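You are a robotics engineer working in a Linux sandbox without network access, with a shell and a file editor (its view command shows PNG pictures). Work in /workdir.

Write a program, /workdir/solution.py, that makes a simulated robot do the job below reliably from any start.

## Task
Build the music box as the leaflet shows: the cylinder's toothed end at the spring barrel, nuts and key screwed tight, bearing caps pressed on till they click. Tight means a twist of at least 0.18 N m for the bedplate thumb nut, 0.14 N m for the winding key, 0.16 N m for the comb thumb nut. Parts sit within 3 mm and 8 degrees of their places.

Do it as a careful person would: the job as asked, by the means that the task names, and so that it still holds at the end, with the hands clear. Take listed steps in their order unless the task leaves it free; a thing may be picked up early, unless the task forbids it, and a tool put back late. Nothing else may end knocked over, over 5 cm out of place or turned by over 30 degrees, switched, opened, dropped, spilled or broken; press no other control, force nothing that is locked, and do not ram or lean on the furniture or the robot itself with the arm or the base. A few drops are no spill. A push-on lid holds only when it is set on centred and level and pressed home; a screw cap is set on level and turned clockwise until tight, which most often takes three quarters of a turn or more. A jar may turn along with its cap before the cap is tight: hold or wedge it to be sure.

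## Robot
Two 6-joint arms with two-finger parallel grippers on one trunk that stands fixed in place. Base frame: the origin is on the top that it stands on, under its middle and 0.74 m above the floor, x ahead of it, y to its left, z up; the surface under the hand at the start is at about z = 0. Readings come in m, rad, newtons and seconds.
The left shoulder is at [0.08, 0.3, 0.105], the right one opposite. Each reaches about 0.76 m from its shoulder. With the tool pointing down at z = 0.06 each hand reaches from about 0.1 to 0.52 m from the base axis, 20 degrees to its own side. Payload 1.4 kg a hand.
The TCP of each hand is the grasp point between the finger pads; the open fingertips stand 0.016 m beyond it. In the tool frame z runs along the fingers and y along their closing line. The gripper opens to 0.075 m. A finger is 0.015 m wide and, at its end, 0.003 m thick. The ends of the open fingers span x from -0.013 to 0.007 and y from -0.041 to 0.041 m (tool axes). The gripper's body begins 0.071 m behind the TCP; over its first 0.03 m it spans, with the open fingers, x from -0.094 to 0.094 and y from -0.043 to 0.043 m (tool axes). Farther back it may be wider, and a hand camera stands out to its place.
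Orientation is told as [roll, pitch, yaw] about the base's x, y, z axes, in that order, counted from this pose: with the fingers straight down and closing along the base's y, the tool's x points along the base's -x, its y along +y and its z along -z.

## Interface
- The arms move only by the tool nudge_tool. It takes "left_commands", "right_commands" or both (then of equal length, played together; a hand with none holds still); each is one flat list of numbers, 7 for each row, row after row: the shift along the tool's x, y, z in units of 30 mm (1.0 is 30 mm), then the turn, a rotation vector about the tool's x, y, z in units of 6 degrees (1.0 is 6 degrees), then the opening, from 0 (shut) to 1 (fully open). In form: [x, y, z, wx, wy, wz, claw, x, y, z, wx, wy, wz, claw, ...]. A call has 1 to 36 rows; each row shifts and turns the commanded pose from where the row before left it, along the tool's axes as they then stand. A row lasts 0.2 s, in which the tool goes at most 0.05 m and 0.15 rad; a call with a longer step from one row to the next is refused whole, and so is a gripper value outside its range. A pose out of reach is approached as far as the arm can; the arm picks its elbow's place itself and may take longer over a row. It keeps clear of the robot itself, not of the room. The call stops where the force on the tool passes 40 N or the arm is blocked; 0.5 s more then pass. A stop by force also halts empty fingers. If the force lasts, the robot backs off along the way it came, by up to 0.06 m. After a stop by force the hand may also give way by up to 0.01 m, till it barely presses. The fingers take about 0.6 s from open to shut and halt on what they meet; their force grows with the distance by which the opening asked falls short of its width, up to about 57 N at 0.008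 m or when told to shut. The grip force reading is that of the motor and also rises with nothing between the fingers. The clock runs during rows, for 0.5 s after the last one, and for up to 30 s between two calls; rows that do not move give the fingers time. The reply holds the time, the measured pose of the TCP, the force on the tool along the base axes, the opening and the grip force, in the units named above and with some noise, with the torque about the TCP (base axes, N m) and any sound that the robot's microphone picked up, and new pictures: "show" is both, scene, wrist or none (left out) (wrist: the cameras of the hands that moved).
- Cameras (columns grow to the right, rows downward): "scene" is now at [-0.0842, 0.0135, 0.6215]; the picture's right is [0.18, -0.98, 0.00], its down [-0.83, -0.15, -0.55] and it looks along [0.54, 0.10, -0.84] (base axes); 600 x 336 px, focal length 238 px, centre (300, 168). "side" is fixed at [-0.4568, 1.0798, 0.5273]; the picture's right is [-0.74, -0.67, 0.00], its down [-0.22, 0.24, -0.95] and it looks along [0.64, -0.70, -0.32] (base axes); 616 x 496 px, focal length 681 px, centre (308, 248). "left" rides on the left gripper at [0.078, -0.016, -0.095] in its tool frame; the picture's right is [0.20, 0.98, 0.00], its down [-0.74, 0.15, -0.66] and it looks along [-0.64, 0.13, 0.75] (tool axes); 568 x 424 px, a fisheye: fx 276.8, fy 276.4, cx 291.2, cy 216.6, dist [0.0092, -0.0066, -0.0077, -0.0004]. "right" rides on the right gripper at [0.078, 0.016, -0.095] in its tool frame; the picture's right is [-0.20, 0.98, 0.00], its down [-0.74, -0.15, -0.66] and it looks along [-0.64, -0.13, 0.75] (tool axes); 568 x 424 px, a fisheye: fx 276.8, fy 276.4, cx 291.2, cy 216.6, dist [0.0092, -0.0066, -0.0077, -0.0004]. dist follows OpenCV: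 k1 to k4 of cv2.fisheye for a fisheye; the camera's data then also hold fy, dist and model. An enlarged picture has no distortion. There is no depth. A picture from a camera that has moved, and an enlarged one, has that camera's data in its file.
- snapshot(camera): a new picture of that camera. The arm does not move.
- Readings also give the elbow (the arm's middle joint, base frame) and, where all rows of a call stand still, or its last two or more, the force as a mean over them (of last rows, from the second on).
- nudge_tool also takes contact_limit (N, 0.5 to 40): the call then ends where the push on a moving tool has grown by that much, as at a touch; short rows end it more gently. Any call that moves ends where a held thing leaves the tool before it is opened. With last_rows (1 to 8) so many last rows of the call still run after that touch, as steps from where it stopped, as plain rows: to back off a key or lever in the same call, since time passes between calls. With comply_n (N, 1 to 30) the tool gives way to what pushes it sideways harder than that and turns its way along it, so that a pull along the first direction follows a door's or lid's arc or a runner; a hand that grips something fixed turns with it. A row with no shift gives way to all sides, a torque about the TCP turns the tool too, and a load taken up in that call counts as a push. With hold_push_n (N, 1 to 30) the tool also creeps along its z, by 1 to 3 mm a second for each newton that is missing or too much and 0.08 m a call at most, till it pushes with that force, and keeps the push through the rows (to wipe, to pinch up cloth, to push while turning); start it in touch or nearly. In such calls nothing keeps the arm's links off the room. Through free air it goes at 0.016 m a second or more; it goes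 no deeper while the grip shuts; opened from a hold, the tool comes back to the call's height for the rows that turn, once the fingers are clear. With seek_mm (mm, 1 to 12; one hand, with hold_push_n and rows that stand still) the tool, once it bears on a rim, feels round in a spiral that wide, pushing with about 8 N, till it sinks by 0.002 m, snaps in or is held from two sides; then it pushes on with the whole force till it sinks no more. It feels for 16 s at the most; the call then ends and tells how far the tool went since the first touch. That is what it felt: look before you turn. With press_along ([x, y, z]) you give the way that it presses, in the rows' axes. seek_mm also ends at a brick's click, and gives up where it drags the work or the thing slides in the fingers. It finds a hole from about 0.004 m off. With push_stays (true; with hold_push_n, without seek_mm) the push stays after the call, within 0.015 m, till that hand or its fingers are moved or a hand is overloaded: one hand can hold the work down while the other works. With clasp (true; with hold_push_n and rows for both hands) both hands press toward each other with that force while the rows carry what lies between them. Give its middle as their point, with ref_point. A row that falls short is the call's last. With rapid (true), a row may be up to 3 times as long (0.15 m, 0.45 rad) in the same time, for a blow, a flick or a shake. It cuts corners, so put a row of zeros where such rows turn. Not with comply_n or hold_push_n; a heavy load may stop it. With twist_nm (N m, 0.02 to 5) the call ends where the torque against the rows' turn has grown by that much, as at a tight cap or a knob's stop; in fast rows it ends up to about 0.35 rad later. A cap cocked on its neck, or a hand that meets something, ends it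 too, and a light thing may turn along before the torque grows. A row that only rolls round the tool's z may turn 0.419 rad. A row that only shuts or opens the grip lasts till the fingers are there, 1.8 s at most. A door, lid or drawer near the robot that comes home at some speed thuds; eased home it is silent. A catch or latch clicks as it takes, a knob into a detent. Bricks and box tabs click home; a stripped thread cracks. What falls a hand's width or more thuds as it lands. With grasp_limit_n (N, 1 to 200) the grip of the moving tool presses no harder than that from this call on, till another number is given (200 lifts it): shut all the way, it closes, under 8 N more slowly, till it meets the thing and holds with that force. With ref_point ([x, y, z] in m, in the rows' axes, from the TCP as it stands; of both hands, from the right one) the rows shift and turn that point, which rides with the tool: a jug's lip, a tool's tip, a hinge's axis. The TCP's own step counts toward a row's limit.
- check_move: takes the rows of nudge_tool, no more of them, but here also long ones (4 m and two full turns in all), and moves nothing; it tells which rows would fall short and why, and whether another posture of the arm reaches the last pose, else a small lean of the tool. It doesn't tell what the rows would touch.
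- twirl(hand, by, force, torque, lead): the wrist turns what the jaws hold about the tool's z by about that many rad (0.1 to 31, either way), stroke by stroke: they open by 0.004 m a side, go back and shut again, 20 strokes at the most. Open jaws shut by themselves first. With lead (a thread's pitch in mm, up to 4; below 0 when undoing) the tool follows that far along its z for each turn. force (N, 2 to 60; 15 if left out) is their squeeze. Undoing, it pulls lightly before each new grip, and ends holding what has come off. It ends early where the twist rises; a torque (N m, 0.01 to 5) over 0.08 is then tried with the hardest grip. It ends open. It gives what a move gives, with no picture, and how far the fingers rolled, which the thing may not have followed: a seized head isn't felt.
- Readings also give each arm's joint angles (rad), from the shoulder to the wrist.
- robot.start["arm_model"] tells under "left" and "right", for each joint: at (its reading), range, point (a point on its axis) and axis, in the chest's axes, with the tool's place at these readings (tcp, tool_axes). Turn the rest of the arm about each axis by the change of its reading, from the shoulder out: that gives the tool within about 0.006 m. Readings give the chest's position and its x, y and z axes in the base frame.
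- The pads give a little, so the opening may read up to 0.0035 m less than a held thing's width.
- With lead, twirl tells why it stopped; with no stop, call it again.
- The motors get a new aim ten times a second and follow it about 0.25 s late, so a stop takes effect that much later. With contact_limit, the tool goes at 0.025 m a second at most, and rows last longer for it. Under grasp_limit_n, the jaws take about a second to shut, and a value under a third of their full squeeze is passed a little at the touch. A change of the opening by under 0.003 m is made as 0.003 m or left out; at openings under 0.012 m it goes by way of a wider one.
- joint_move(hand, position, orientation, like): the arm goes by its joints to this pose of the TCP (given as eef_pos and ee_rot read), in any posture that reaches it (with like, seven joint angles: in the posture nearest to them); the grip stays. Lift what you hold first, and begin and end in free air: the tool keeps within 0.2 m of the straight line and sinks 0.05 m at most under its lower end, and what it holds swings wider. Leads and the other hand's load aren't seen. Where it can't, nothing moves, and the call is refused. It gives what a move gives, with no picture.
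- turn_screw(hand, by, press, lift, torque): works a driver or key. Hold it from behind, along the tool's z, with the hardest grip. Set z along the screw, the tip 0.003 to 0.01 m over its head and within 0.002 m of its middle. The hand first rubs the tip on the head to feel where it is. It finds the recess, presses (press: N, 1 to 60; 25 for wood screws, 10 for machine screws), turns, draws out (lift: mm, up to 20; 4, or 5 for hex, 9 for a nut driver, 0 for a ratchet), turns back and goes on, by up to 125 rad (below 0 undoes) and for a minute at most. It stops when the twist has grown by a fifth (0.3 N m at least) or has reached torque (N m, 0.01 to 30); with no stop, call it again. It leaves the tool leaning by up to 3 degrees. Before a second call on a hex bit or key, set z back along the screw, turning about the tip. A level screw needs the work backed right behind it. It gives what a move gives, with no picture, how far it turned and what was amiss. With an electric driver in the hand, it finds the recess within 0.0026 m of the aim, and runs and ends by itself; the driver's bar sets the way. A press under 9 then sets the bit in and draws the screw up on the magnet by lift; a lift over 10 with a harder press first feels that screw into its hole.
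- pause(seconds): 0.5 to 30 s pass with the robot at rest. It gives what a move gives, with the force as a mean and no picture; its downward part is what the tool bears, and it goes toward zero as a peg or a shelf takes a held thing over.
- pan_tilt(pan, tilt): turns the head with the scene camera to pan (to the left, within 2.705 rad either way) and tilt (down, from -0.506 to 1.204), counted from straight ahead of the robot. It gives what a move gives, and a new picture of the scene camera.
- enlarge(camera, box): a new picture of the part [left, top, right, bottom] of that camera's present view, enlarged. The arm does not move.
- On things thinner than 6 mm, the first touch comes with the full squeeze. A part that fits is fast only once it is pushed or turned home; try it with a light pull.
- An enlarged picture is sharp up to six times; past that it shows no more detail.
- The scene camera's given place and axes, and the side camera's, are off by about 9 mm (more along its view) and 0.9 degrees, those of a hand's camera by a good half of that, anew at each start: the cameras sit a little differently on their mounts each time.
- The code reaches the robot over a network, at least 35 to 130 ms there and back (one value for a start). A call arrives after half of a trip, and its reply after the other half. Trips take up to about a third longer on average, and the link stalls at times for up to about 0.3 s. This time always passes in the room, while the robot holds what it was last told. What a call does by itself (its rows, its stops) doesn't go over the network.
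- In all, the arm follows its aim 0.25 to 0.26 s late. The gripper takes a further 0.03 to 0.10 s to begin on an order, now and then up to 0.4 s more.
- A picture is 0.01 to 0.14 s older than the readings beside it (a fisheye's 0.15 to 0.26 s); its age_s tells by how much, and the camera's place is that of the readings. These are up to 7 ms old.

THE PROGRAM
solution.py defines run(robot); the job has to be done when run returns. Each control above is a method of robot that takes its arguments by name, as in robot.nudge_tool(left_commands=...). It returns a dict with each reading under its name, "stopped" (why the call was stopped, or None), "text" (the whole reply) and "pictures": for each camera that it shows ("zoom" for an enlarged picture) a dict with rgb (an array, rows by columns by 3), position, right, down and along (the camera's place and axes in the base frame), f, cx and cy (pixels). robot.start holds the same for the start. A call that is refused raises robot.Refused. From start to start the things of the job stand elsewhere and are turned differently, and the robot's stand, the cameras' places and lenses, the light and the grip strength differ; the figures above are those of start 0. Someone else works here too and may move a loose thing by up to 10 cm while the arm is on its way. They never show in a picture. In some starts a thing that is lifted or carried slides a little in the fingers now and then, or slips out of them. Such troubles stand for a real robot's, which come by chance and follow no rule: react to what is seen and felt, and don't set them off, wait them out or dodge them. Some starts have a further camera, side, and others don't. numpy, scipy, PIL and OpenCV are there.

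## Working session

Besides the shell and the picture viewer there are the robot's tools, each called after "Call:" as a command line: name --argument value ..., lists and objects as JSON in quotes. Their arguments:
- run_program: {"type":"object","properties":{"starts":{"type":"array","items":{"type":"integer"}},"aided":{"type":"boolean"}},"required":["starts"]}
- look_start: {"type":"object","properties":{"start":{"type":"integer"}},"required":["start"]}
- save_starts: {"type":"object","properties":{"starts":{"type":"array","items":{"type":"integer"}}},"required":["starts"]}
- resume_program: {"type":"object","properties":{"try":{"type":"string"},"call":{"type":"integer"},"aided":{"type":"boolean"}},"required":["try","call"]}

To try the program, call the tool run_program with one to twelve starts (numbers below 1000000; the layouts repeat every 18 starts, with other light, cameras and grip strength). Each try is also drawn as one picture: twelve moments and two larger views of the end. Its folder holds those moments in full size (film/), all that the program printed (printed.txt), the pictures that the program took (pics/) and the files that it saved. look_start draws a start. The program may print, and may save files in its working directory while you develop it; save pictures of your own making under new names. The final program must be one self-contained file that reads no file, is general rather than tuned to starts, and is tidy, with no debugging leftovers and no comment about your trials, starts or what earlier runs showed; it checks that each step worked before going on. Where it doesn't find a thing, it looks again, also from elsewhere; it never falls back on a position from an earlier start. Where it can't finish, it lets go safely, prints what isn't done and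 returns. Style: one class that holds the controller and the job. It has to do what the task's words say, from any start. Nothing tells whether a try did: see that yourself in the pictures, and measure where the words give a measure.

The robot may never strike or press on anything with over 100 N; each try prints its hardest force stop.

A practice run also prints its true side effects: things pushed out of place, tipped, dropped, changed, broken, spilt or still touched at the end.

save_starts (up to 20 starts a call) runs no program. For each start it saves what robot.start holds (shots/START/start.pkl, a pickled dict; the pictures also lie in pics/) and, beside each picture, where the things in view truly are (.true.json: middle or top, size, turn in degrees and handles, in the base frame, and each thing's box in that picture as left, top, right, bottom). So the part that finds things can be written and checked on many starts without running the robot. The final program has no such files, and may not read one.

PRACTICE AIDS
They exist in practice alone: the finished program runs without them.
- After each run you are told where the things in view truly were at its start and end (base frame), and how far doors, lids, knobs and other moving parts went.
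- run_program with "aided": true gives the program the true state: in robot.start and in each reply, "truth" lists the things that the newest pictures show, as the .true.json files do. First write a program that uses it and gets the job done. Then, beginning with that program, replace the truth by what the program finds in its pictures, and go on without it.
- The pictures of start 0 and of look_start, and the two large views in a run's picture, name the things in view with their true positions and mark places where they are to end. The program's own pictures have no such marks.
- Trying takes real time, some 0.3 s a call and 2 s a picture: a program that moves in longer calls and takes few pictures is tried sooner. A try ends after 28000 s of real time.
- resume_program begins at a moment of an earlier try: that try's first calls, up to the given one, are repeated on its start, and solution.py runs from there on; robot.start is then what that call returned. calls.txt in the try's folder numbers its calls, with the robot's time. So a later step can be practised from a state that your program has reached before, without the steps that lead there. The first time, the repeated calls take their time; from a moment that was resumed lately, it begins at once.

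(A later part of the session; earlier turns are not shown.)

```bash
cd /workdir && cat src/40_parts.py src/50_core.py
```

```text
# ---------------------------------------------------------------------------------------------------- the parts

FULL_OPENING = 0.075
CLEAR = 0.016
CARRY = 3.0
PITCH = 0.001
TURNING_LEAN = np.radians(14)
LEANS = (0, 10, -10, 20, -20, 30, -30, 40)
ROW_UNITS = np.repeat([0.03, np.radians(6)], 3)
BACKLASH = np.array([4.5, 1.5, 0.5, 0.7, 1.5, 2.2]) * 1e-3
STIFFNESS = np.array([80.0, 80, 80, 10, 10, 10])
SLACK = np.array([2.5, 2.0, 2.0, 3.0, 2.5, 3.0]) * 1e-3
LINK = np.vstack([AXES, -AXES]) * 55
TABLE = np.stack([*np.meshgrid(np.arange(-0.05, 0.78, 0.005), np.arange(-0.95, 0.95, 0.005), indexing='ij'),
                  np.zeros((166, 380))], -1)

# Colours as log(R / G), log(B / G) and log(G), less those of the table: the middle and the spread of each.
COLOURS = {'wood': ((0.62, 0.05, -0.75), (0.14, 0.14, 0.45)), 'tan': ((0.34, -0.27, -0.1), (0.06, 0.13, 0.4)),
           'orange': ((0.66, -0.55, -0.7), (0.12, 0.22, 0.5)), 'brass': ((0.36, -0.7, -0.3), (0.09, 0.28, 0.6)),
           'red': ((0.8, 0.18, -0.5), (0.15, 0.13, 0.45)), 'black': ((0.12, 0.33, -1.0), (0.09, 0.16, 0.35)),
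           'steel': ((0.16, 0.27, 0.25), (0.07, 0.1, 0.35))}


def solid_model(piece, points=None):
    """Adds to a shape the surface points and the bounding sphere that collision checks use."""
    if points is None:
        points = np.vstack([outline_of(piece, eye)[0] for eye in ([1, 0.2, 1], [-0.2, 1, 1])])
        points = points[np.unique((points / 0.004).round(), axis=0, return_index=True)[1]]
    middle = (points.min(0) + points.max(0)) / 2
    return Record(**vars(piece), points=points, middle=middle, radius=np.linalg.norm(points - middle, axis=1).max())


@functools.cache
def hand_model(width):
    pieces = hand_corners(width)
    tips = [np.linspace(a, b, 5) for piece in pieces[:4] for a, b in zip(piece, piece[4:])]
    return solid_model(join(*map(hull, pieces)), np.unique(np.vstack(pieces + tips), axis=0) * MM)


def distance(model, M, other, N):
    """About how far two solid models are apart, up to 0.05."""
    if np.linalg.norm(apply(M, model.middle) - apply(N, other.middle)) > model.radius + other.radius + 0.05:
        return 0.05
    return min(0.05, clearance(other.solids, apply(inv(N) @ M, model.points)).min(),
               clearance(model.solids, apply(inv(M) @ N, other.points)).min())


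def paced(aims, pace):
    """Rows along the poses in aims, all but the first, as long as pace allows, and shorter toward the end."""
    steps = np.array([gap(a, b) for a, b in zip(aims, aims[1:])])
    cost = np.maximum(np.linalg.norm(steps[:, :3], axis=1) / 0.042, np.linalg.norm(steps[:, 3:], axis=1) / 0.135) / pace
    marks = np.r_[0, np.cumsum(cost + 1e-9)]
    stops = marks[-1] - np.r_[0, 0.3, np.arange(0.9, marks[-1], 1.0)]
    rows = []
    for stop in stops[stops > 0][::-1]:
        k = min(np.searchsorted(marks, stop) - 1, len(steps) - 1)
        rows.append(nudged(aims[k], steps[k] * (stop - marks[k]) / (marks[k + 1] - marks[k])))
    return rows


def fewest_joints(J, miss, scatter=0.0025):
    """The joint steps that best take out miss, where every joint that is moved adds its own scatter."""
    best = (np.inf, None)
    for used in itertools.product((False, True), repeat=6):
        step, columns = np.zeros(6), J[:, list(used)]
        if any(used):
            step[list(used)] = np.linalg.lstsq(columns, miss, rcond=None)[0]
            best = min(best, (np.sum((miss - J @ step) ** 2) + np.sum((scatter * columns) ** 2), step), key=lambda b: b[0])
    return best[1]


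FIXTURES = solid_model(join(placed(join(rod(58, 0, 12, 1), rim(58, 12), rod(30, 0, 600, 30)), at(5)),
                            *[placed(join(box((-38, -102, 0), (38, 102, 10), (4, 10, 0)), rod(48, 0, 150, 8)), at(60, y))
                              for y in (-300, 300)]))
LEAFLET = solid_model(box((-235, 140, 0), (235, 260, 330), (20, 4, 14)))


def yaws(count):
    return pose(spin(2, np.arange(count) * 2 * np.pi / count))


def grips(width, height, ways=(0,), y=0, leans=LEANS, final=True):
    """Ways to hold a part by the point at y and height; final ones may seat it."""
    return [Record(pose=tool_pose(np.array([0, y, height]) * MM, np.radians(way), np.radians(lean)) @ at(z=-13),
                   point=np.array([0, y, height]) * MM, width=width * MM, final=final)
            for way in ways for lean in leans]


def make_things():
    def thing(kind, piece, colour, likes, holds, rests=(at(),), weight=0.0):
        """likes: the turns that leave it looking the same; rests: the ways in which it can lie on the table."""
        model = solid_model(piece)
        holds = [grip for grip in holds if distance(hand_model(round((grip.width + CLEAR) / MM)), grip.pose, model, at()) > 0]
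        return Record(kind=kind, model=model, colour=colour, likes=likes, grips=holds, rests=rests, weight=weight,
                      state='lost', host=None, home=None)

    rolls = pose(spin(0, np.radians(np.arange(0, 360, 15))))
    lying = pose(spin(0, np.pi / 2), np.array([0, 14, 7]) * MM)
    by_wings = grips(42, 21, (90,), leans=(0, 20, -20, -38, 52, 70, -70, 90, -90, 110, -110, 125), final=False)
    things = [thing('base', base_shape(), 'wood', yaws(1), [], [at(z=6)]),
              thing('bedplate', bedplate_shape(), 'tan', yaws(1), grips(22, 12, (0, 180), -37), weight=8.0),
              thing('cylinder', cylinder_shape(), 'brass', rolls, grips(30, -3, (0, 180)), [at(z=18.4)]),
              thing('comb', comb_shape(), 'steel', yaws(1), grips(22, 7.5, (0, 180))),
              thing('governor', governor_shape(), 'black', yaws(4), grips(22, 18)),
              thing('barrel', barrel_shape(), 'orange', yaws(24), grips(44, 9)),
              thing('fan', fan_shape(), 'brass', yaws(2), grips(13, 7)),
              thing('key', key_shape(), 'steel', yaws(2), grips(14, 17) + by_wings, [lying, at()])]
    for _ in range(2):
        things += [thing('bedplate nut', nut_shape(13, 6.9, hole=3.7), 'black', yaws(24), grips(26, 11)),
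                   thing('cap', cap_shape(), 'red', yaws(2), grips(17, 8, (90,)) + grips(35, 8)),
                   thing('comb nut', nut_shape(11.5, 6.3, hole=2.75), 'brass', yaws(24), grips(23, 11))]
    things += [thing(size + ' bell', bell_shape(radius), 'steel', yaws(24), grips(14, 21))
               for size, radius in (('large', 25), ('middle', 21.5), ('small', 18))]
    for number, one in enumerate(things):
        one.name = (one.kind, number)
    return things


def step(kind, host, seat, depth, torque=0.0, click=False, free=False):
    """One step of the leaflet. depth: how far over its seat a part first meets its host; free: any turn about z will do."""
    return Record(kind=kind, host=host, seat=seat, depth=depth * MM, torque=torque, click=click, free=free,
                  stop=0.006 if torque else 0.004 if click else 0.0, thing=None, rise=None)


def make_steps():
    sides = (-1, 1)
    return [step('bedplate', 'base', at(0, -20, 23), 19.3),
            *[step('bedplate nut', 'base', at(100 * side, -57, 28), 14.3, 0.18) for side in sides],
            step('cylinder', 'bedplate', at(0, 13, 29.3), 19),
            *[step('cap', 'bedplate', at(66 * side, 13, 39), 6, click=True) for side in sides],
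            step('comb', 'bedplate', at(0, -37, 28), 24),
            *[step('comb nut', 'bedplate', at(37 * side, -37, 40), 12, 0.16) for side in sides],
            step('governor', 'bedplate', at(101, 27, 5), 8), step('barrel', 'bedplate', at(-101, 27, 5), 37),
            step('fan', 'governor', at(0, 0, 30), 17, free=True),
            step('key', 'bedplate', at(-101, 27, 29), 13, 0.14, free=True),
            *[step(size + ' bell', 'base', at(x, 67, 69), 28.5) for size, x in (('large', -62), ('middle', 0), ('small', 56))]]
# ---------------------------------------------------------------------------------------------------- the robot


class MusicBoxBuilder:
    """The controller and the job."""

    def __init__(self, robot):
        self.robot, self.reading, self.snapped = robot, robot.start, False
        self.slots, self.errors, self.doubt = {}, np.zeros(0), np.zeros((0, 0))
        self.arms = {hand: self.make_arm(hand) for hand in SIDE}
        self.head = Record(name='scene', view=None, place=camera_pose(robot.start['pictures']['scene']))
        self.believe('scene', spread([0.009] * 3, [0.016] * 3))
        self.things, self.steps, self.failures = make_things(), make_steps(), []
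        self.base, self.bedplate = self.things[:2]
        self.table_colour, self.table_map = {}, np.zeros(TABLE.shape[:2])

    def make_arm(self, hand):
        G = read_pose(self.reading, hand)
        arm = Record(name=hand, q=inverse(hand, G), aim=G, opening=1.0, held=None, view=None, lag=np.zeros(6),
                     trim=np.zeros((2, 6)), sag=np.zeros(6), push=0.0, mount=inv(G) @ camera_pose(self.reading['pictures'][hand]))
        self.believe((hand, 'joints'), spread(0.015, 0.02, 0.02, 0.06, 0.03, 0.05))
        self.believe((hand, 'foot'), spread(0.014, 0.006, 0.006, [0.006] * 3))
        self.believe((hand, 'mount'), spread([0.006] * 3, [0.008] * 3))
        self.believe((hand, 'slack'), spread(SLACK))
        return arm

    # ------------------------------------------------------------------------------------------------ the filter
    # It holds six numbers each for an arm's joint offsets, its foot, its camera's mount and its passing slack, for
    # the scene camera's mount, and for how far each thing lies from where it was first taken to be.

    def believe(self, key, covariance):
        """Starts an entry of the filter afresh."""
        if key not in self.slots:
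            self.slots[key] = slice(len(self.errors), len(self.errors) + 6)
            self.errors, self.doubt = np.pad(self.errors, (0, 6)), np.pad(self.doubt, (0, 6))
        slot = self.slots[key]
        self.errors[slot] = self.doubt[slot, :] = self.doubt[:, slot] = 0
        self.doubt[slot, slot] = covariance

    def error(self, *key):
        return self.errors[self.slots[key if len(key) > 1 else key[0]]]

    def offsets(self, arm):
        return self.error(arm.name, 'joints') + self.error(arm.name, 'slack') - arm.lag

    def tool(self, arm, q=None):
        """Where the tool truly is, now or at the joint readings q."""
        q = arm.q if q is None else q
        return nudged(np.eye(4), self.error(arm.name, 'foot')) @ forward(arm.name, q + self.offsets(arm))[0]

    def joints_for(self, arm, G):
        return inverse(arm.name, inv(nudged(np.eye(4), self.error(arm.name, 'foot'))) @ G) - self.offsets(arm)

    def mount(self, arm):
        return nudged(arm.mount, self.error(arm.name, 'mount'))

    def camera(self, eye):
        return nudged(eye.place, self.error('scene')) if eye is self.head else self.tool(eye) @ self.mount(eye)

    def place_of(self, thing):
        """Where a thing is. Its home is given in its host's frame: the room, another thing or the camera of a hand."""
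        own = nudged(thing.home, self.error(thing.name))
        if thing.host is None:
            return own
        return (self.camera(thing.host) if thing.state == 'held' else self.place_of(thing.host)) @ own

    def in_hand(self, arm):
        return inv(self.tool(arm)) @ self.place_of(arm.held)

    def expect(self, eye, thing):
        """The pose in which a camera should see a thing (None: its own fingers), and how each error would change it."""
        H = np.zeros((6, len(self.errors)))
        seen = inv(self.mount(eye)) if thing is None else inv(self.camera(eye)) @ self.place_of(thing)
        carrier = thing
        while carrier is not None and carrier is not eye:
            H[:, self.slots[carrier.name]] = adjoint(inv(self.place_of(thing)) @ self.place_of(carrier))
            carrier = carrier.host
        if carrier is None:
            H[:, self.slots['scene' if eye is self.head else (eye.name, 'mount')]] = -adjoint(inv(seen))
        if carrier is None and thing is not None and eye is not self.head:
            joints = -adjoint(inv(self.mount(eye) @ seen)) @ jacobian(eye.name, eye.q + self.offsets(eye))
            H[:, self.slots[eye.name, 'joints']] = H[:, self.slots[eye.name, 'slack']] = joints
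            H[:, self.slots[eye.name, 'foot']] = -adjoint(inv(self.place_of(thing)))
        return seen, H

    def learn(self, eye, thing, fit, noise):
        """Takes a fitted pose into the filter."""
        before = self.errors.copy()
        for _ in range(3):
            seen, H = self.expect(eye, thing)
            gain = self.doubt @ H.T @ np.linalg.inv(np.eye(6) + fit.information @ (H @ self.doubt @ H.T + noise))
            self.errors = before + gain @ (fit.information @ (gap(seen, fit.pose) + H @ (self.errors - before)) + fit.pull)
        self.doubt -= gain @ fit.information @ H @ self.doubt
        self.doubt = (self.doubt + self.doubt.T) / 2

    def put(self, thing, M, shift, swing, host=None, level=(0.0003, 0.003)):
        """Notes that a thing rests at about M, on the table or on its host."""
        axes = adjoint(pose(M[:3, :3].T))
        thing.host, thing.home, thing.state = host, M, 'loose' if host is None else 'fitted'
        self.believe(thing.name, axes @ spread(shift, shift, level[0], level[1], level[1], swing) @ axes.T)

    # ------------------------------------------------------------------------------------------------ calls

    def call(self, name, **arguments):
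        reply = getattr(self.robot, name)(**arguments)
        if 'left_eef_pos' in reply:
            self.reading, self.snapped = reply, self.snapped or 'snap' in reply['text'].partition('heard:')[2].split('\n')[0]
            for arm in self.arms.values():
                self.follow(arm, inverse(arm.name, read_pose(reply, arm.name)))
        for eye in (self.head, *self.arms.values()):
            if eye.name in reply.get('pictures', {}):
                eye.view = make_view(reply['pictures'][eye.name])
                eye.place = camera_pose(reply['pictures'][eye.name])
        return reply

    def follow(self, arm, q):
        """Keeps the play in the gears and the passing slack in step with the readings."""
        step = q - arm.q
        arm.q, arm.lag = q, np.clip(arm.lag + step * (np.abs(step) > 0.0015), -BACKLASH, BACKLASH)
        kept = np.exp(-np.linalg.norm(step) / 0.4 - 0.15 * (np.abs(step) > 0.002))
        slot = self.slots[arm.name, 'slack']
        self.errors[slot] *= kept
        self.doubt[slot, :] *= kept[:, None]
        self.doubt[:, slot] *= kept
        self.doubt[slot, slot] += spread(SLACK * np.sqrt(1 - kept ** 2))

    def resync(self, arm):
        """Makes the commanded pose known again by setting it to the reading."""
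        hand, arm.aim, arm.sag = arm.name, read_pose(self.reading, arm.name), np.zeros(6)
        self.call('joint_move', hand=hand, position=list(self.reading[hand + '_eef_pos']),
                  orientation=list(self.reading[hand + '_ee_rot']), like=list(self.reading[hand + '_joint angles']))

    def rows(self, arm, aims):
        numbers = []
        for before, aim in zip([arm.aim, *aims], aims):
            numbers += [*map(float, gap(before, aim) / ROW_UNITS), float(arm.opening)]
        return numbers

    def play(self, arm, aims, look=False, **options):
        """Runs the commanded poses, one a row. False if the arm was stopped or fell short."""
        aims = list(aims) + list(aims[-1:] or [arm.aim]) * (3 if look or not aims else 0)
        for first in range(0, len(aims), 36):
            part = aims[first:first + 36]
            reply = self.call('nudge_tool', show='wrist' if look and first + 36 >= len(aims) else 'none',
                              **{arm.name + '_commands': self.rows(arm, part)}, **options)
            arm.aim = part[-1]
            if reply['stopped'] or 'out of reach' in reply['text']:
                self.resync(arm)
                if look:
                    self.call('snapshot', camera=arm.name)
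                return False
        return True

    # ------------------------------------------------------------------------------------------------ moving

    def friction(self, arm, q):
        """How far each joint's aim has to lead it for it to turn forward (first row) and backward (second row)."""
        _, points, _ = forward(arm.name, q)
        reach = (points[2:4] - points[1]) @ heading(q[0])
        load = abs(reach @ [12.0, 21.0])
        ahead = np.array([6.5, 3 + 1.5 * load, 14, 13, 13.5, 14])
        behind = np.array([6.5, 3 + 3.1 * load, 20.5, 14, 14, 14])
        return np.array([ahead, -behind]) * 1e-3 + arm.trim

    def sag(self, arm, q):
        """How far each joint's aim has to lead it to bear what the hand holds, or to press it down."""
        if not arm.held:
            return np.zeros(6)
        G, points, axes = forward(arm.name, q)
        centre = apply(G @ self.in_hand(arm), arm.held.model.middle)
        return np.cross(axes, centre - points)[:, 2] * (arm.held.weight - arm.push) / STIFFNESS

    def drive(self, arm, route, pace=1.0, look=False, free=True, **options):
        """Takes the joints through the readings in route, leading each one by its friction and its load. Moves that
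        are free of contact correct that lead."""
        if not np.isfinite(route).all():
            return False
        lead, q, aims = inverse(arm.name, arm.aim) - arm.q - arm.sag, arm.q, [arm.aim]
        start, way = arm.q, np.zeros(6)
        for goal in route:
            moving = np.abs(goal - q) > 5e-4
            way = np.where(moving, np.sign(goal - q), way)
            lead, arm.sag = np.where(moving, np.where(way > 0, *self.friction(arm, goal)), lead), self.sag(arm, goal)
            aims.append(forward(arm.name, np.clip(goal + lead + arm.sag, JOINT_LOW, JOINT_HIGH))[0])
            q = goal
        done = self.play(arm, paced(aims, pace), look, **options)
        if done and free:
            short = np.clip(q - arm.q, -0.012, 0.012) * (way != 0)
            moved = np.abs(arm.q - start) > 0.001
            arm.trim += short * np.where(np.array([way > 0, way < 0]), np.where(moved, 0.6, 1.0), 0.15)
            arm.trim = arm.trim.clip(-0.03, 0.03)
        return done

    def settle(self, arm, goal, point=np.zeros(3), within=(0.001, 0.001, 0.001, 0.015, 0.015, 0.015), tries=5, look=False):
        """Brings the tool to goal, moving as few joints as will do. point rides with the tool and is what has to be
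        within the given bounds, along and about the axes of the room."""
        if not np.isfinite(goal).all():
            return np.inf
        for attempt in range(tries + 1):
            G = self.tool(arm)
            frame = adjoint(pose(G[:3, :3], -G[:3, :3] @ point)) / np.array(within)[:, None]
            miss, J = frame @ gap(G, goal), frame @ jacobian(arm.name, arm.q)
            if not np.abs(miss).max() > 1 or attempt == tries:
                break
            if not self.drive(arm, [arm.q + fewest_joints(J, miss)], 0.4):
                break
        if look:
            self.play(arm, [], look=True)
        return np.abs(miss).max()

    def line_to(self, arm, goal, start=None):
        """Joint readings along the straight way to goal."""
        start = self.tool(arm) if start is None else start
        step, swing = goal[:3, 3] - start[:3, 3], turn_vector(goal[:3, :3] @ start[:3, :3].T)
        count = int(max(np.linalg.norm(step) / 0.012, np.linalg.norm(swing) / 0.1)) + 1
        return [self.joints_for(arm, pose(turn(swing * k / count) @ start[:3, :3], start[:3, 3] + step * k / count))
                for k in range(1, count + 1)]

    def raised(self, arm, q, height):
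        """Joint readings for the same pose with the TCP at least at height, drawn in as far as that needs."""
        G = self.tool(arm, q)
        if G[2, 3] >= height:
            return q
        lifted = np.array([shifted(G, Z * (height - G[2, 3]) - heading(q[0]) * back) for back in np.arange(0, 0.3, 0.005)])
        options = self.joints_for(arm, lifted)
        return options[np.argmax(np.minimum(joint_room(options), 0.03))]

    def travel(self, arm, goal, look=False):
        """Moves to goal, up, across and down, as low as is safely clear of everything."""
        end, world, best = self.joints_for(arm, goal), self.world(), (-1.0, None)
        low = min(self.tool(arm)[2, 3], goal[2, 3])
        if joint_room(end) < -0.02:
            return False
        for height in [low] + [h for h in (0.07, 0.09, 0.11, 0.13, 0.15, 0.18, 0.22) if h > low]:
            count = int(np.abs(end - arm.q).max() / 0.06) + 2
            across = [self.raised(arm, q, height) for q in np.linspace(arm.q, end, count)]
            up, down = ([self.raised(arm, q, h) for h in np.arange(z, height, 0.012)[1:]]
                        for q, z in ((arm.q, self.tool(arm)[2, 3]), (end, goal[2, 3])))
            route = up + across + down[::-1] + [end]
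            if joint_room(np.array(route)).min() < -0.02:
                continue
            room = np.array([self.room(arm, self.tool(arm, q), world) for q in route])
            away = np.array([np.abs(q - [arm.q, end]).max(1) for q in route]) * 0.1
            margin = (room - np.minimum(0.022, (away + room[[0, -1]] - 0.003).min(1))).min()
            if margin > best[0]:
                best = (margin, route)
            if margin >= 0:
                break
        if best[1] is None:
            return False
        return self.drive(arm, best[1], 0.6 if arm.held else 1.0, look)

    def grip(self, arm, width, look=False, **options):
        """Opens or shuts the fingers to width."""
        arm.opening = float(np.clip(width / FULL_OPENING, 0, 1))
        self.play(arm, [arm.aim] * 2, look, **options)

    def width(self, arm):
        return self.reading[arm.name + '_grip_width']

    def park(self, arm, swing=1.2):
        goal = tool_pose(arm_foot(arm.name) + 0.3 * heading(swing * SIDE[arm.name]) + 0.15 * Z, swing * SIDE[arm.name], 0.2)
        if np.linalg.norm(gap(self.tool(arm), goal)[:3]) > 0.05:
            self.travel(arm, goal)

    # ------------------------------------------------------------------------------------------------ keeping clear

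    def world(self, without=()):
        """The solids and the surface points of what the hand must not touch."""
        pieces = [Record(place=np.eye(4), model=FIXTURES)]
        if self.base.state != 'lost':
            pieces.append(Record(place=self.place_of(self.base), model=LEAFLET))
        pieces += [Record(place=self.place_of(thing), model=thing.model) for thing in self.things
                   if thing.state in ('loose', 'fitted') and not any(thing is other for other in without)]
        return pieces

    def room(self, arm, G, world, width=None, floor=True):
        """The least distance of the hand at G, and of what it holds, from the things in world and from the table."""
        movers = [(G, hand_model(round((arm.opening * FULL_OPENING if width is None else width) / MM)))]
        if arm.held:
            movers[0] = G, hand_model(round(self.width(arm) / MM))
            movers.append((G @ self.in_hand(arm), arm.held.model))
        least = min(apply(M, model.points)[:, 2].min() for M, model in movers) if floor else 1.0
        return min(least, *[distance(model, M, piece.model, piece.place) for M, model in movers for piece in world])
```

```bash
cd /workdir && cat src/60_see.py src/70_plan.py
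```

```text
    # ------------------------------------------------------------------------------------------------ seeing

    def zoom(self, eye, point, grain=0.0002):
        """An enlarged view around a point of the room, with about grain metres to a pixel there."""
        view, seen = eye.view, apply(inv(self.camera(eye)), point)
        half = view.size / 2 if eye is self.head else np.full(2, view.size[0] / 2)
        half = half / np.clip(np.linalg.norm(seen) / grain / view.focus[0], 1.6, 6)
        middle = np.clip(project(view, seen), half, view.size - half)
        reply = self.call('enlarge', camera=eye.name, box=[float(v) for v in (*(middle - half), *(middle + half))])
        return make_view(reply['pictures']['zoom'])

    def cover(self, eye, thing):
        """The solids that may hide a thing from a camera, in that camera's frame."""
        back = inv(self.camera(eye))
        pieces = [placed(other.model, back @ self.place_of(other)) for other in self.things
                  if other is not thing and other.state != 'lost' and (other is not self.base or thing.state == 'loose')
                  and np.linalg.norm(self.place_of(other)[:3, 3] - self.place_of(thing)[:3, 3])
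                  < other.model.radius + thing.model.radius + 0.05]
        return join(*pieces).solids + self.robot_solids(eye)

    def robot_solids(self, eye):
        """The robot's hands and links, in a camera's frame. A hand's own fingers also spoil the edges in front of them."""
        back, solids = inv(self.camera(eye)), []
        for arm in self.arms.values():
            hand = placed(hand_model(round(self.width(arm) / MM)), back @ self.tool(arm)).solids
            joints = apply(back, forward(arm.name, arm.q)[1]) / MM
            links = [hull(np.vstack([a + LINK, b + LINK])).solids[0] for a, b in zip(joints[:3], joints[1:4])]
            if arm is eye:
                fingers = [apply(inv(self.mount(arm)), piece * MM) / MM for piece in hand_corners(self.width(arm) / MM)[:4]]
                hand, links = [hull(np.vstack([piece, 0.8 * piece])).solids[0] for piece in fingers] + hand[4:-1], links[:2]
            solids += hand + links
        return solids

    def search_fit(self, piece, view, seen, doubt, cover):
        """Fits a shape whose outline may lie many pixels from where it is expected."""
        reach = 3 * pixel_doubt(visible_edges(piece, seen, view, cover), doubt)[1].max(initial=0)
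        best = fit_pose(piece, [view], seen, doubt, cover, reaches=(7, 4, 3, 2))
        if reach < 7 or best.share > 0.85:
            return best
        twists = np.random.default_rng(0).multivariate_normal(np.zeros(6), doubt, min(int(reach), 24))
        slid = [slide_search(piece, nudged(seen, twist), view, min(reach, 40), cover) for twist in [np.zeros(6), *twists]]
        fits = [fit_pose(piece, [view], seen, doubt, cover, start, (8, 6, 4, 3, 2)) for _, start in sorted(slid, key=lambda s: -s[0])[:3]]
        return max([best, *fits], key=lambda fit: fit.share - 0.01 * fit.surprise ** 2)

    def measure(self, eye, thing, close=None, least=0.5):
        """Fits a thing (None: the fingers) in the camera's last picture, and in the enlarged one if that is given,
        and learns from it. False if it is not there."""
        seen, H = self.expect(eye, thing)
        piece = finger_edges(self.width(eye) / MM) if thing is None else thing.model
        cover = () if thing is None else self.cover(eye, thing)
        size = 0.04 if thing is None else thing.model.radius
        noise = spread([0.00015] * 3, [0.001 + 0.0002 / size] * 3)
        noise[:3, :3] += np.outer(*[inv(seen)[:3, 3] * (0.001 + 0.00005 / size)] * 2)
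        doubt = H @ self.doubt @ H.T + noise
        fit = self.search_fit(piece, eye.view, seen, doubt, cover)
        if close is not None:
            fit = fit_pose(piece, [eye.view, close], seen, doubt, cover, fit.pose, (9, 6, 4, 3, 2))
        if fit.share < least or fit.count < 20 or fit.surprise > 7:
            return False
        self.learn(eye, thing, fit, noise)
        return True

    def colours(self, eye, view):
        """The view's colours as they differ from the table's."""
        if view.tones is None:
            tones = np.log(cv2.GaussianBlur(np.asarray(view.rgb, np.float32), (0, 0), 0.7) + 4)
            view.tones = np.dstack([tones[..., 0] - tones[..., 1], tones[..., 2] - tones[..., 1], tones[..., 1]])
        if eye.name not in self.table_colour:
            points = apply(inv(self.camera(eye)), TABLE[30:110:2, 90:290:2].reshape(-1, 3))
            tones = pick_colours(view.tones, project(view, points[in_picture(view, points)]))
            self.table_colour[eye.name] = np.median(tones[np.argsort(tones @ [1, 0.3, 0])[:len(tones) // 3]], axis=0)
        return view.tones - np.float32(self.table_colour[eye.name])

    def likeness(self, eye, view, colour):
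        """How likely each pixel is to have this colour (None: the table's)."""
        if colour not in view.likeness:
            tones = self.colours(eye, view)
            bare = np.exp(-0.5 * np.square((tones - np.float32([0, 0, -0.1])) / np.float32([0.05, 0.07, 0.4])).sum(-1))
            if colour is None:
                view.likeness[colour] = bare / (bare + 0.03)
            else:
                middle, sigma = np.float32(COLOURS[colour])
                own = np.exp(-0.5 * np.square((tones - middle) / sigma).sum(-1))
                view.likeness[colour] = own / (own + 2 * bare + 0.01)
        return view.likeness[colour]

    def quality(self, eye, view, thing, fit, cover):
        """How well a fitted outline holds the thing's colour inside it, and no more of it outside."""
        edges = visible_edges(thing.model, fit.pose, view, cover)
        if edges.weight.sum() < 15:
            return 0.0
        step = edges.across * (1.5 + 0.0012 * np.linalg.norm(edges.gain, axis=1))[:, None]
        beyond = apply(inv(fit.pose), rays(view, edges.pixels + 1.5 * step))
        outer = edges.weight * ~hidden(thing.model.solids, beyond, inv(fit.pose)[:3, 3], 0)
        likeness = self.likeness(eye, view, thing.colour)
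        inside, outside = (outer @ pick_colours(likeness, edges.pixels + k * step) / (outer.sum() + 1e-9) for k in (-1, 1.5))
        whole = visible_edges(thing.model, fit.pose, view).weight.sum()
        return fit.share * np.sqrt(inside) * (1 - outside) ** 2 * min(1.0, 1.5 * edges.weight.sum() / whole)

    def spots(self, eye, view, thing, near):
        """Places on the table that show enough of the thing's colour and are not accounted for."""
        back = inv(self.camera(eye))
        size = np.prod(np.ptp(thing.model.points, axis=0)) ** (1 / 3)
        grid = TABLE + Z * min(0.015, np.ptp(apply(thing.rests[0], thing.model.points)[:, 2]) * 0.7)
        seen = apply(back, grid)
        amount = pick_colours(self.likeness(eye, view, thing.colour), project(view, seen)) * in_picture(view, seen, 2)
        amount = cv2.GaussianBlur(amount.astype(np.float32), (0, 0), 0.35 * size / 0.005)
        peaks = (amount == cv2.dilate(amount, np.ones((5, 5)))) & (amount > 0.1)
        if near is not None:
            peaks &= np.linalg.norm(TABLE[..., :2] - near[:2], axis=-1) < 0.14
        points = grid[peaks][np.argsort(-amount[peaks])]
        points = points[np.min([np.linalg.norm(points - arm_foot(hand), axis=1) for hand in SIDE], axis=0) < 0.75]
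        known = [placed(piece.model, back @ piece.place) for piece in self.world([thing])]
        return points[~hidden(join(*known).solids + self.robot_solids(eye), apply(back, points), np.zeros(3), 0.002)][:8]

    def try_spot(self, eye, view, thing, spot, rest):
        """The best fit of a thing that lies on the table at about spot, with its quality."""
        back, model = inv(self.camera(eye)), thing.model
        middle = apply(rest, model.middle) * [1, 1, 0]
        grain = np.linalg.norm(apply(back, spot)) / view.focus[0]
        blur = float(np.clip(round(max(0.0015, 0.02 * model.radius) / grain), 1, 4))
        fold = thing.fold if rest[2, 2] > 0.9 else 1
        count = int(2 * np.pi * model.radius / (3 * blur * grain * fold)) + 1 if fold else 1
        starts = [back @ pose(turn(Z * yaw), spot * [1, 1, 0]) @ shifted(rest, -middle)
                  for yaw in np.arange(count) * 2 * np.pi / max(fold, 1) / count]
        cover, best = self.robot_solids(eye), (0.0, None)
        cover = [s for s in cover if hidden([s], apply(back, spot)[None], np.zeros(3), model.radius)[0]]
        slid = [slide_search(model, M, view, (0.006 + 0.25 * model.radius) / grain, cover, blur) for M in starts]
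        for _, start in sorted(slid, key=lambda s: -s[0])[:3]:
            axes = adjoint(pose(rest[:3, :3].T))
            doubt = axes @ spread(0.005, 0.005, 0.003, 0.03, 0.03, 0.15) @ axes.T
            start = self.laid_down(inv(back) @ start, inv(back)[:3, 3], rest)
            fit = fit_pose(model, [view], back @ start, doubt, cover, reaches=(int(3 * blur) + 2, 4, 3, 2))
            best = max(best, (self.quality(eye, view, thing, fit, cover), fit), key=lambda b: b[0])
        return best

    @staticmethod
    def laid_down(M, eye, rest):
        """The pose in which a thing rests on the table on the line from eye through M."""
        R = M[:3, :3] @ rest[:3, :3].T
        sight = M[:3, 3] - eye
        return pose(turn(Z * np.arctan2(R[1, 0] - R[0, 1], R[0, 0] + R[1, 1])) @ rest[:3, :3],
                    eye + sight * (rest[2, 3] - eye[2]) / sight[2])

    def scan(self, eye, views, things, near=None, least=0.3):
        """Looks for lost things in views of one camera, the largest first, and notes those that are found."""
        for thing in sorted(things, key=lambda t: -t.model.radius):
            found = [(*self.try_spot(eye, view, thing, spot, rest), view, spot, rest) for view in views
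                     for spot in self.spots(eye, view, thing, near) for rest in thing.rests]
            rivals = [other for other in self.things if other.state == 'lost' and other.colour == thing.colour
                      and 0.5 < other.model.radius / thing.model.radius < 1]
            for quality, fit, view, spot, rest in sorted(found, key=lambda f: -f[0]):
                if quality < least:
                    break
                if all(self.try_spot(eye, view, other, spot, other.rests[0])[0] < quality for other in rivals):
                    C = self.camera(eye)
                    self.put(thing, self.laid_down(C @ fit.pose, C[:3, 3], rest), 0.03, 0.2)
                    self.learn(eye, thing, fit, spread([0.001] * 3, [0.01 + 0.001 / thing.model.radius] * 3))
                    thing.state, thing.quality = 'loose', quality
                    break

    def lost(self):
        return [thing for thing in self.things if thing.state == 'lost']

    def survey(self, swing):
        """Swings the arms aside and looks over the table with the head."""
        for arm in self.arms.values():
            self.park(arm, swing)
        for pan in (0.35, -0.3, 1.0, -0.95):
            self.call('pan_tilt', pan=pan, tilt=0.95)
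            self.scan(self.head, [self.head.view], [thing for thing in self.lost() if thing.model.radius > 0.1])
            foot = self.camera(self.head)[:3, 3] * [1, 1, 0]
            views = [self.zoom(self.head, foot + out * heading(pan), np.hypot(out, 0.62) / 700) for out in (0.3, 0.62)]
            seen = apply(inv(self.camera(self.head)), TABLE)
            bare = pick_colours(self.likeness(self.head, self.head.view, None), project(self.head.view, seen))
            self.table_map = np.maximum(self.table_map, bare * in_picture(self.head.view, seen))
            if self.base.state != 'lost':
                self.scan(self.head, views, self.lost())

    def viewpoints(self, arm, point, distances, leans=(-0.3, 0.0, 0.3, 0.55), margin=0.03, rise=0.3):
        """Reachable tool poses, with their joint readings, from which the hand's camera sees point above its fingers."""
        toward = np.arctan2(*(point - arm_foot(arm.name))[1::-1])
        poses = []
        for yaw, lean, far in itertools.product(toward + np.linspace(-1.8, 1.8, 13), leans, distances):
            G = tool_pose(np.zeros(3), yaw, lean)
            poses.append(shifted(G, point - apply(G @ self.mount(arm), unit(np.array([0, -rise, 1])) * far)))
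        poses, world = np.array(poses), self.world()
        joints = self.joints_for(arm, poses)
        return [(G, q) for G, q in zip(poses, joints) if comfort(arm.name, q) > 0.08 and self.room(arm, G, world) > margin]

    def calibrate(self, arm):
        """Looks at the base from several sides, until the arm's errors are known."""
        middle = apply(self.place_of(self.base), [0, 0, 0.03])
        options = self.viewpoints(arm, middle, (0.26, 0.32, 0.4), margin=0.045)
        for roll, pitch in ((0, 0.3), (-1.3, 0), (1.3, 0), (0, -0.3), (0.7, 0.55), (-0.7, 0.55)):
            def cost(option):
                G, q = option
                return abs(q[5] - roll) + abs(q[1:4].sum() - np.pi + pitch) + 8 * np.linalg.norm(G[:3, 3] - middle)
            self.travel(arm, options.pop(int(np.argmin([cost(option) for option in options])))[0], look=True)
            self.measure(arm, None, self.zoom(arm, apply(self.tool(arm), [0, 0, -0.01])) if roll == 0 else None, 0.7)
            self.measure(arm, self.base)

    # ------------------------------------------------------------------------------------------------ planning

    def first(self, kind):
        return next(thing for thing in self.things if thing.kind == kind)

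    def seats(self, step, thing):
        """All the poses in which a thing would sit right, in its host's frame."""
        return step.seat @ (yaws(24) if step.free else thing.likes)

    def effort(self, grasps, places, steps):
        """How awkward it is to hold a thing at places, by grasp and by arm, where the hand also has to make each of
        the given steps from there. Infinite where it cannot be done."""
        G = places[..., None, :, :] @ np.array(grasps)
        lowest = (G[..., 2, :3] @ hand_model(40).points.T).min(-1) + G[..., 2, 3]
        usable = (lowest > 0.0005) & (G[..., 2, 2] < -0.5)
        out = np.full((*usable.shape, 2), np.inf)
        G = G[usable]
        for number, arm in enumerate(self.arms.values()):
            joints = [self.joints_for(arm, M) for M in (G, *[move(G) for move in steps])]
            room = np.min([comfort(arm.name, q) for q in joints], axis=0)
            cost = np.where(room > 0.02, 0.1 / room.clip(0.02) + 0.5 * joints[0][:, 4] ** 2 + 6 * (1 + G[:, 2, 2]), np.inf)
            for _, M in [failure for failure in self.failures if failure[0] is arm]:
                cost += 3 * np.exp(-np.square((G - M)[:, :3] / [0.4, 0.4, 0.4, 0.03]).sum((1, 2)))
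            out[usable, number] = cost
        return out.reshape(*usable.shape[:-1], -1)

    def crowding(self, thing, grip, place, seated):
        """A cost that grows as the open hand comes near other things, with the thing held at place."""
        G, world = place @ grip.pose, self.world([thing])
        hand = hand_model(round(min(grip.width + CLEAR, FULL_OPENING) / MM))
        room = min(distance(hand, G, piece.model, piece.place) for piece in world)
        if not seated:
            room = min(room, *[distance(thing.model, place, piece.model, piece.place) + 0.004 for piece in world])
        if room < 0.0002:
            return np.inf
        return max(0, 0.005 / room - 0.5) + max(0, 3 - 100 * distance(hand, G, FIXTURES, at()))

    def seating(self, step, grasps, seats):
        return 1.5 * self.effort(grasps, seats, [lambda G: shifted(G, Z * (step.depth + 0.01))])

    def best_seat(self, arm, step, width):
        """Which of its seats suits the held thing best, as it lies in the fingers; None if none will do."""
        grip = Record(pose=inv(self.in_hand(arm)), width=width)
        seats = self.place_of(self.first(step.host)) @ self.seats(step, arm.held)
        costs = self.seating(step, [grip.pose], seats)[:, list(self.arms).index(arm.name)]
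        costs = [cost + self.crowding(arm.held, grip, seat, True) if np.isfinite(cost) else cost for cost, seat in zip(costs, seats)]
        return int(np.argmin(costs)) if np.isfinite(min(costs)) else None

    def free_places(self, thing):
        """Poses in which a thing could be set down for a while."""
        bare = cv2.distanceTransform((cv2.medianBlur(self.table_map.astype(np.float32), 5) > 0.5).astype(np.uint8), cv2.DIST_L2, 3)
        spots, room = TABLE[::6, ::6].reshape(-1, 3), bare[::6, ::6].ravel() * 0.005
        for piece in self.world([thing]):
            room = np.minimum(room, clearance(piece.model.solids, apply(inv(piece.place), spots + 0.008 * Z)))
        out = np.array([np.linalg.norm(spots - arm_foot(hand), axis=1) for hand in SIDE])
        good = (room > 0.6 * thing.model.radius + 0.02) & (out.min(0) > 0.18) & (out.min(0) < 0.46)
        order = np.argsort(-(np.minimum(room, 0.07) + 0.05 * (out.max(0) < 0.5) - 0.1 * np.abs(out.min(0) - 0.33))[good])
        turns = yaws(1 if len(thing.likes) > 8 and thing.kind != 'cylinder' else 12)
        return [pose(p=spot) @ swing @ rest for spot in spots[good][order[:90]] for swing in turns for rest in thing.rests]

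    def plan(self, step, thing, relays=()):
        """The cheapest way from where a thing lies to its seat, as a cost and a list of carries. It may be set down
        at the relays, to be taken up in another way or by the other hand."""
        seats = self.place_of(self.first(step.host)) @ self.seats(step, thing)
        lying = np.array([self.place_of(thing), *relays])[:, None] @ thing.likes
        holds = [(grip, arm) for grip in thing.grips for arm in self.arms.values()]
        places, grasps = [*lying, seats], [grip.pose for grip in thing.grips]
        costs = [*self.effort(grasps, lying, [lambda G: G @ at(z=-35), lambda G: shifted(G, 0.012 * Z)]),
                 self.seating(step, grasps, seats) + [0 if grip.final else np.inf for grip, _ in holds]]
        least, checked = np.array([cost.min(0) for cost in costs]), set()
        while True:
            ahead, choices = least[-1], []
            for _ in range(2 if relays else 0):
                onward = least[:-1] + CARRY + ahead
                via = np.vstack([least[:-1] + onward.min(1)[:, None], least[-1]])
                via[0] = np.inf
                ahead, choices = via.min(0), [(via.argmin(0), onward.argmin(1)), *choices]
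            total = least[0] + CARRY + ahead
            if not np.isfinite(total.min()):
                return np.inf, []
            hold, start, visits = total.argmin(), 0, []
            for ends, next_holds in [*choices, (np.full(len(holds), len(lying)), None)]:
                visits += [(place, costs[place][:, hold].argmin(), hold) for place in (start, ends[hold])]
                if ends[hold] == len(lying):
                    break
                start, hold = ends[hold], next_holds[ends[hold]]
            if checked.issuperset(visits):
                return total.min(), [Record(grip=holds[hold][0], arm=holds[hold][1], like=thing.likes[like], variant=variant,
                                            goal=places[end][variant], last=end == len(lying))
                                     for (_, like, hold), (end, variant, _) in zip(visits[::2], visits[1::2])]
            for place, like, hold in set(visits) - checked:
                grip = holds[hold][0]
                costs[place][like, hold] += self.crowding(thing, grip, places[place][like], place == len(lying))
                least[place] = costs[place].min(0)
                checked.add((place, like, hold))

    def choose(self, step):
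        """The loose thing to use for a step, and its carries."""
        things = [thing for thing in self.things if thing.kind == step.kind and thing.state == 'loose']
        plans = [(*self.plan(step, thing), thing) for thing in things]
        if min(plan[0] for plan in plans) > 10:
            plans = [(*self.plan(step, thing, self.free_places(thing)), thing) for thing in things]
        _, carries, thing = min(plans, key=lambda plan: plan[0])
        return thing, carries
```

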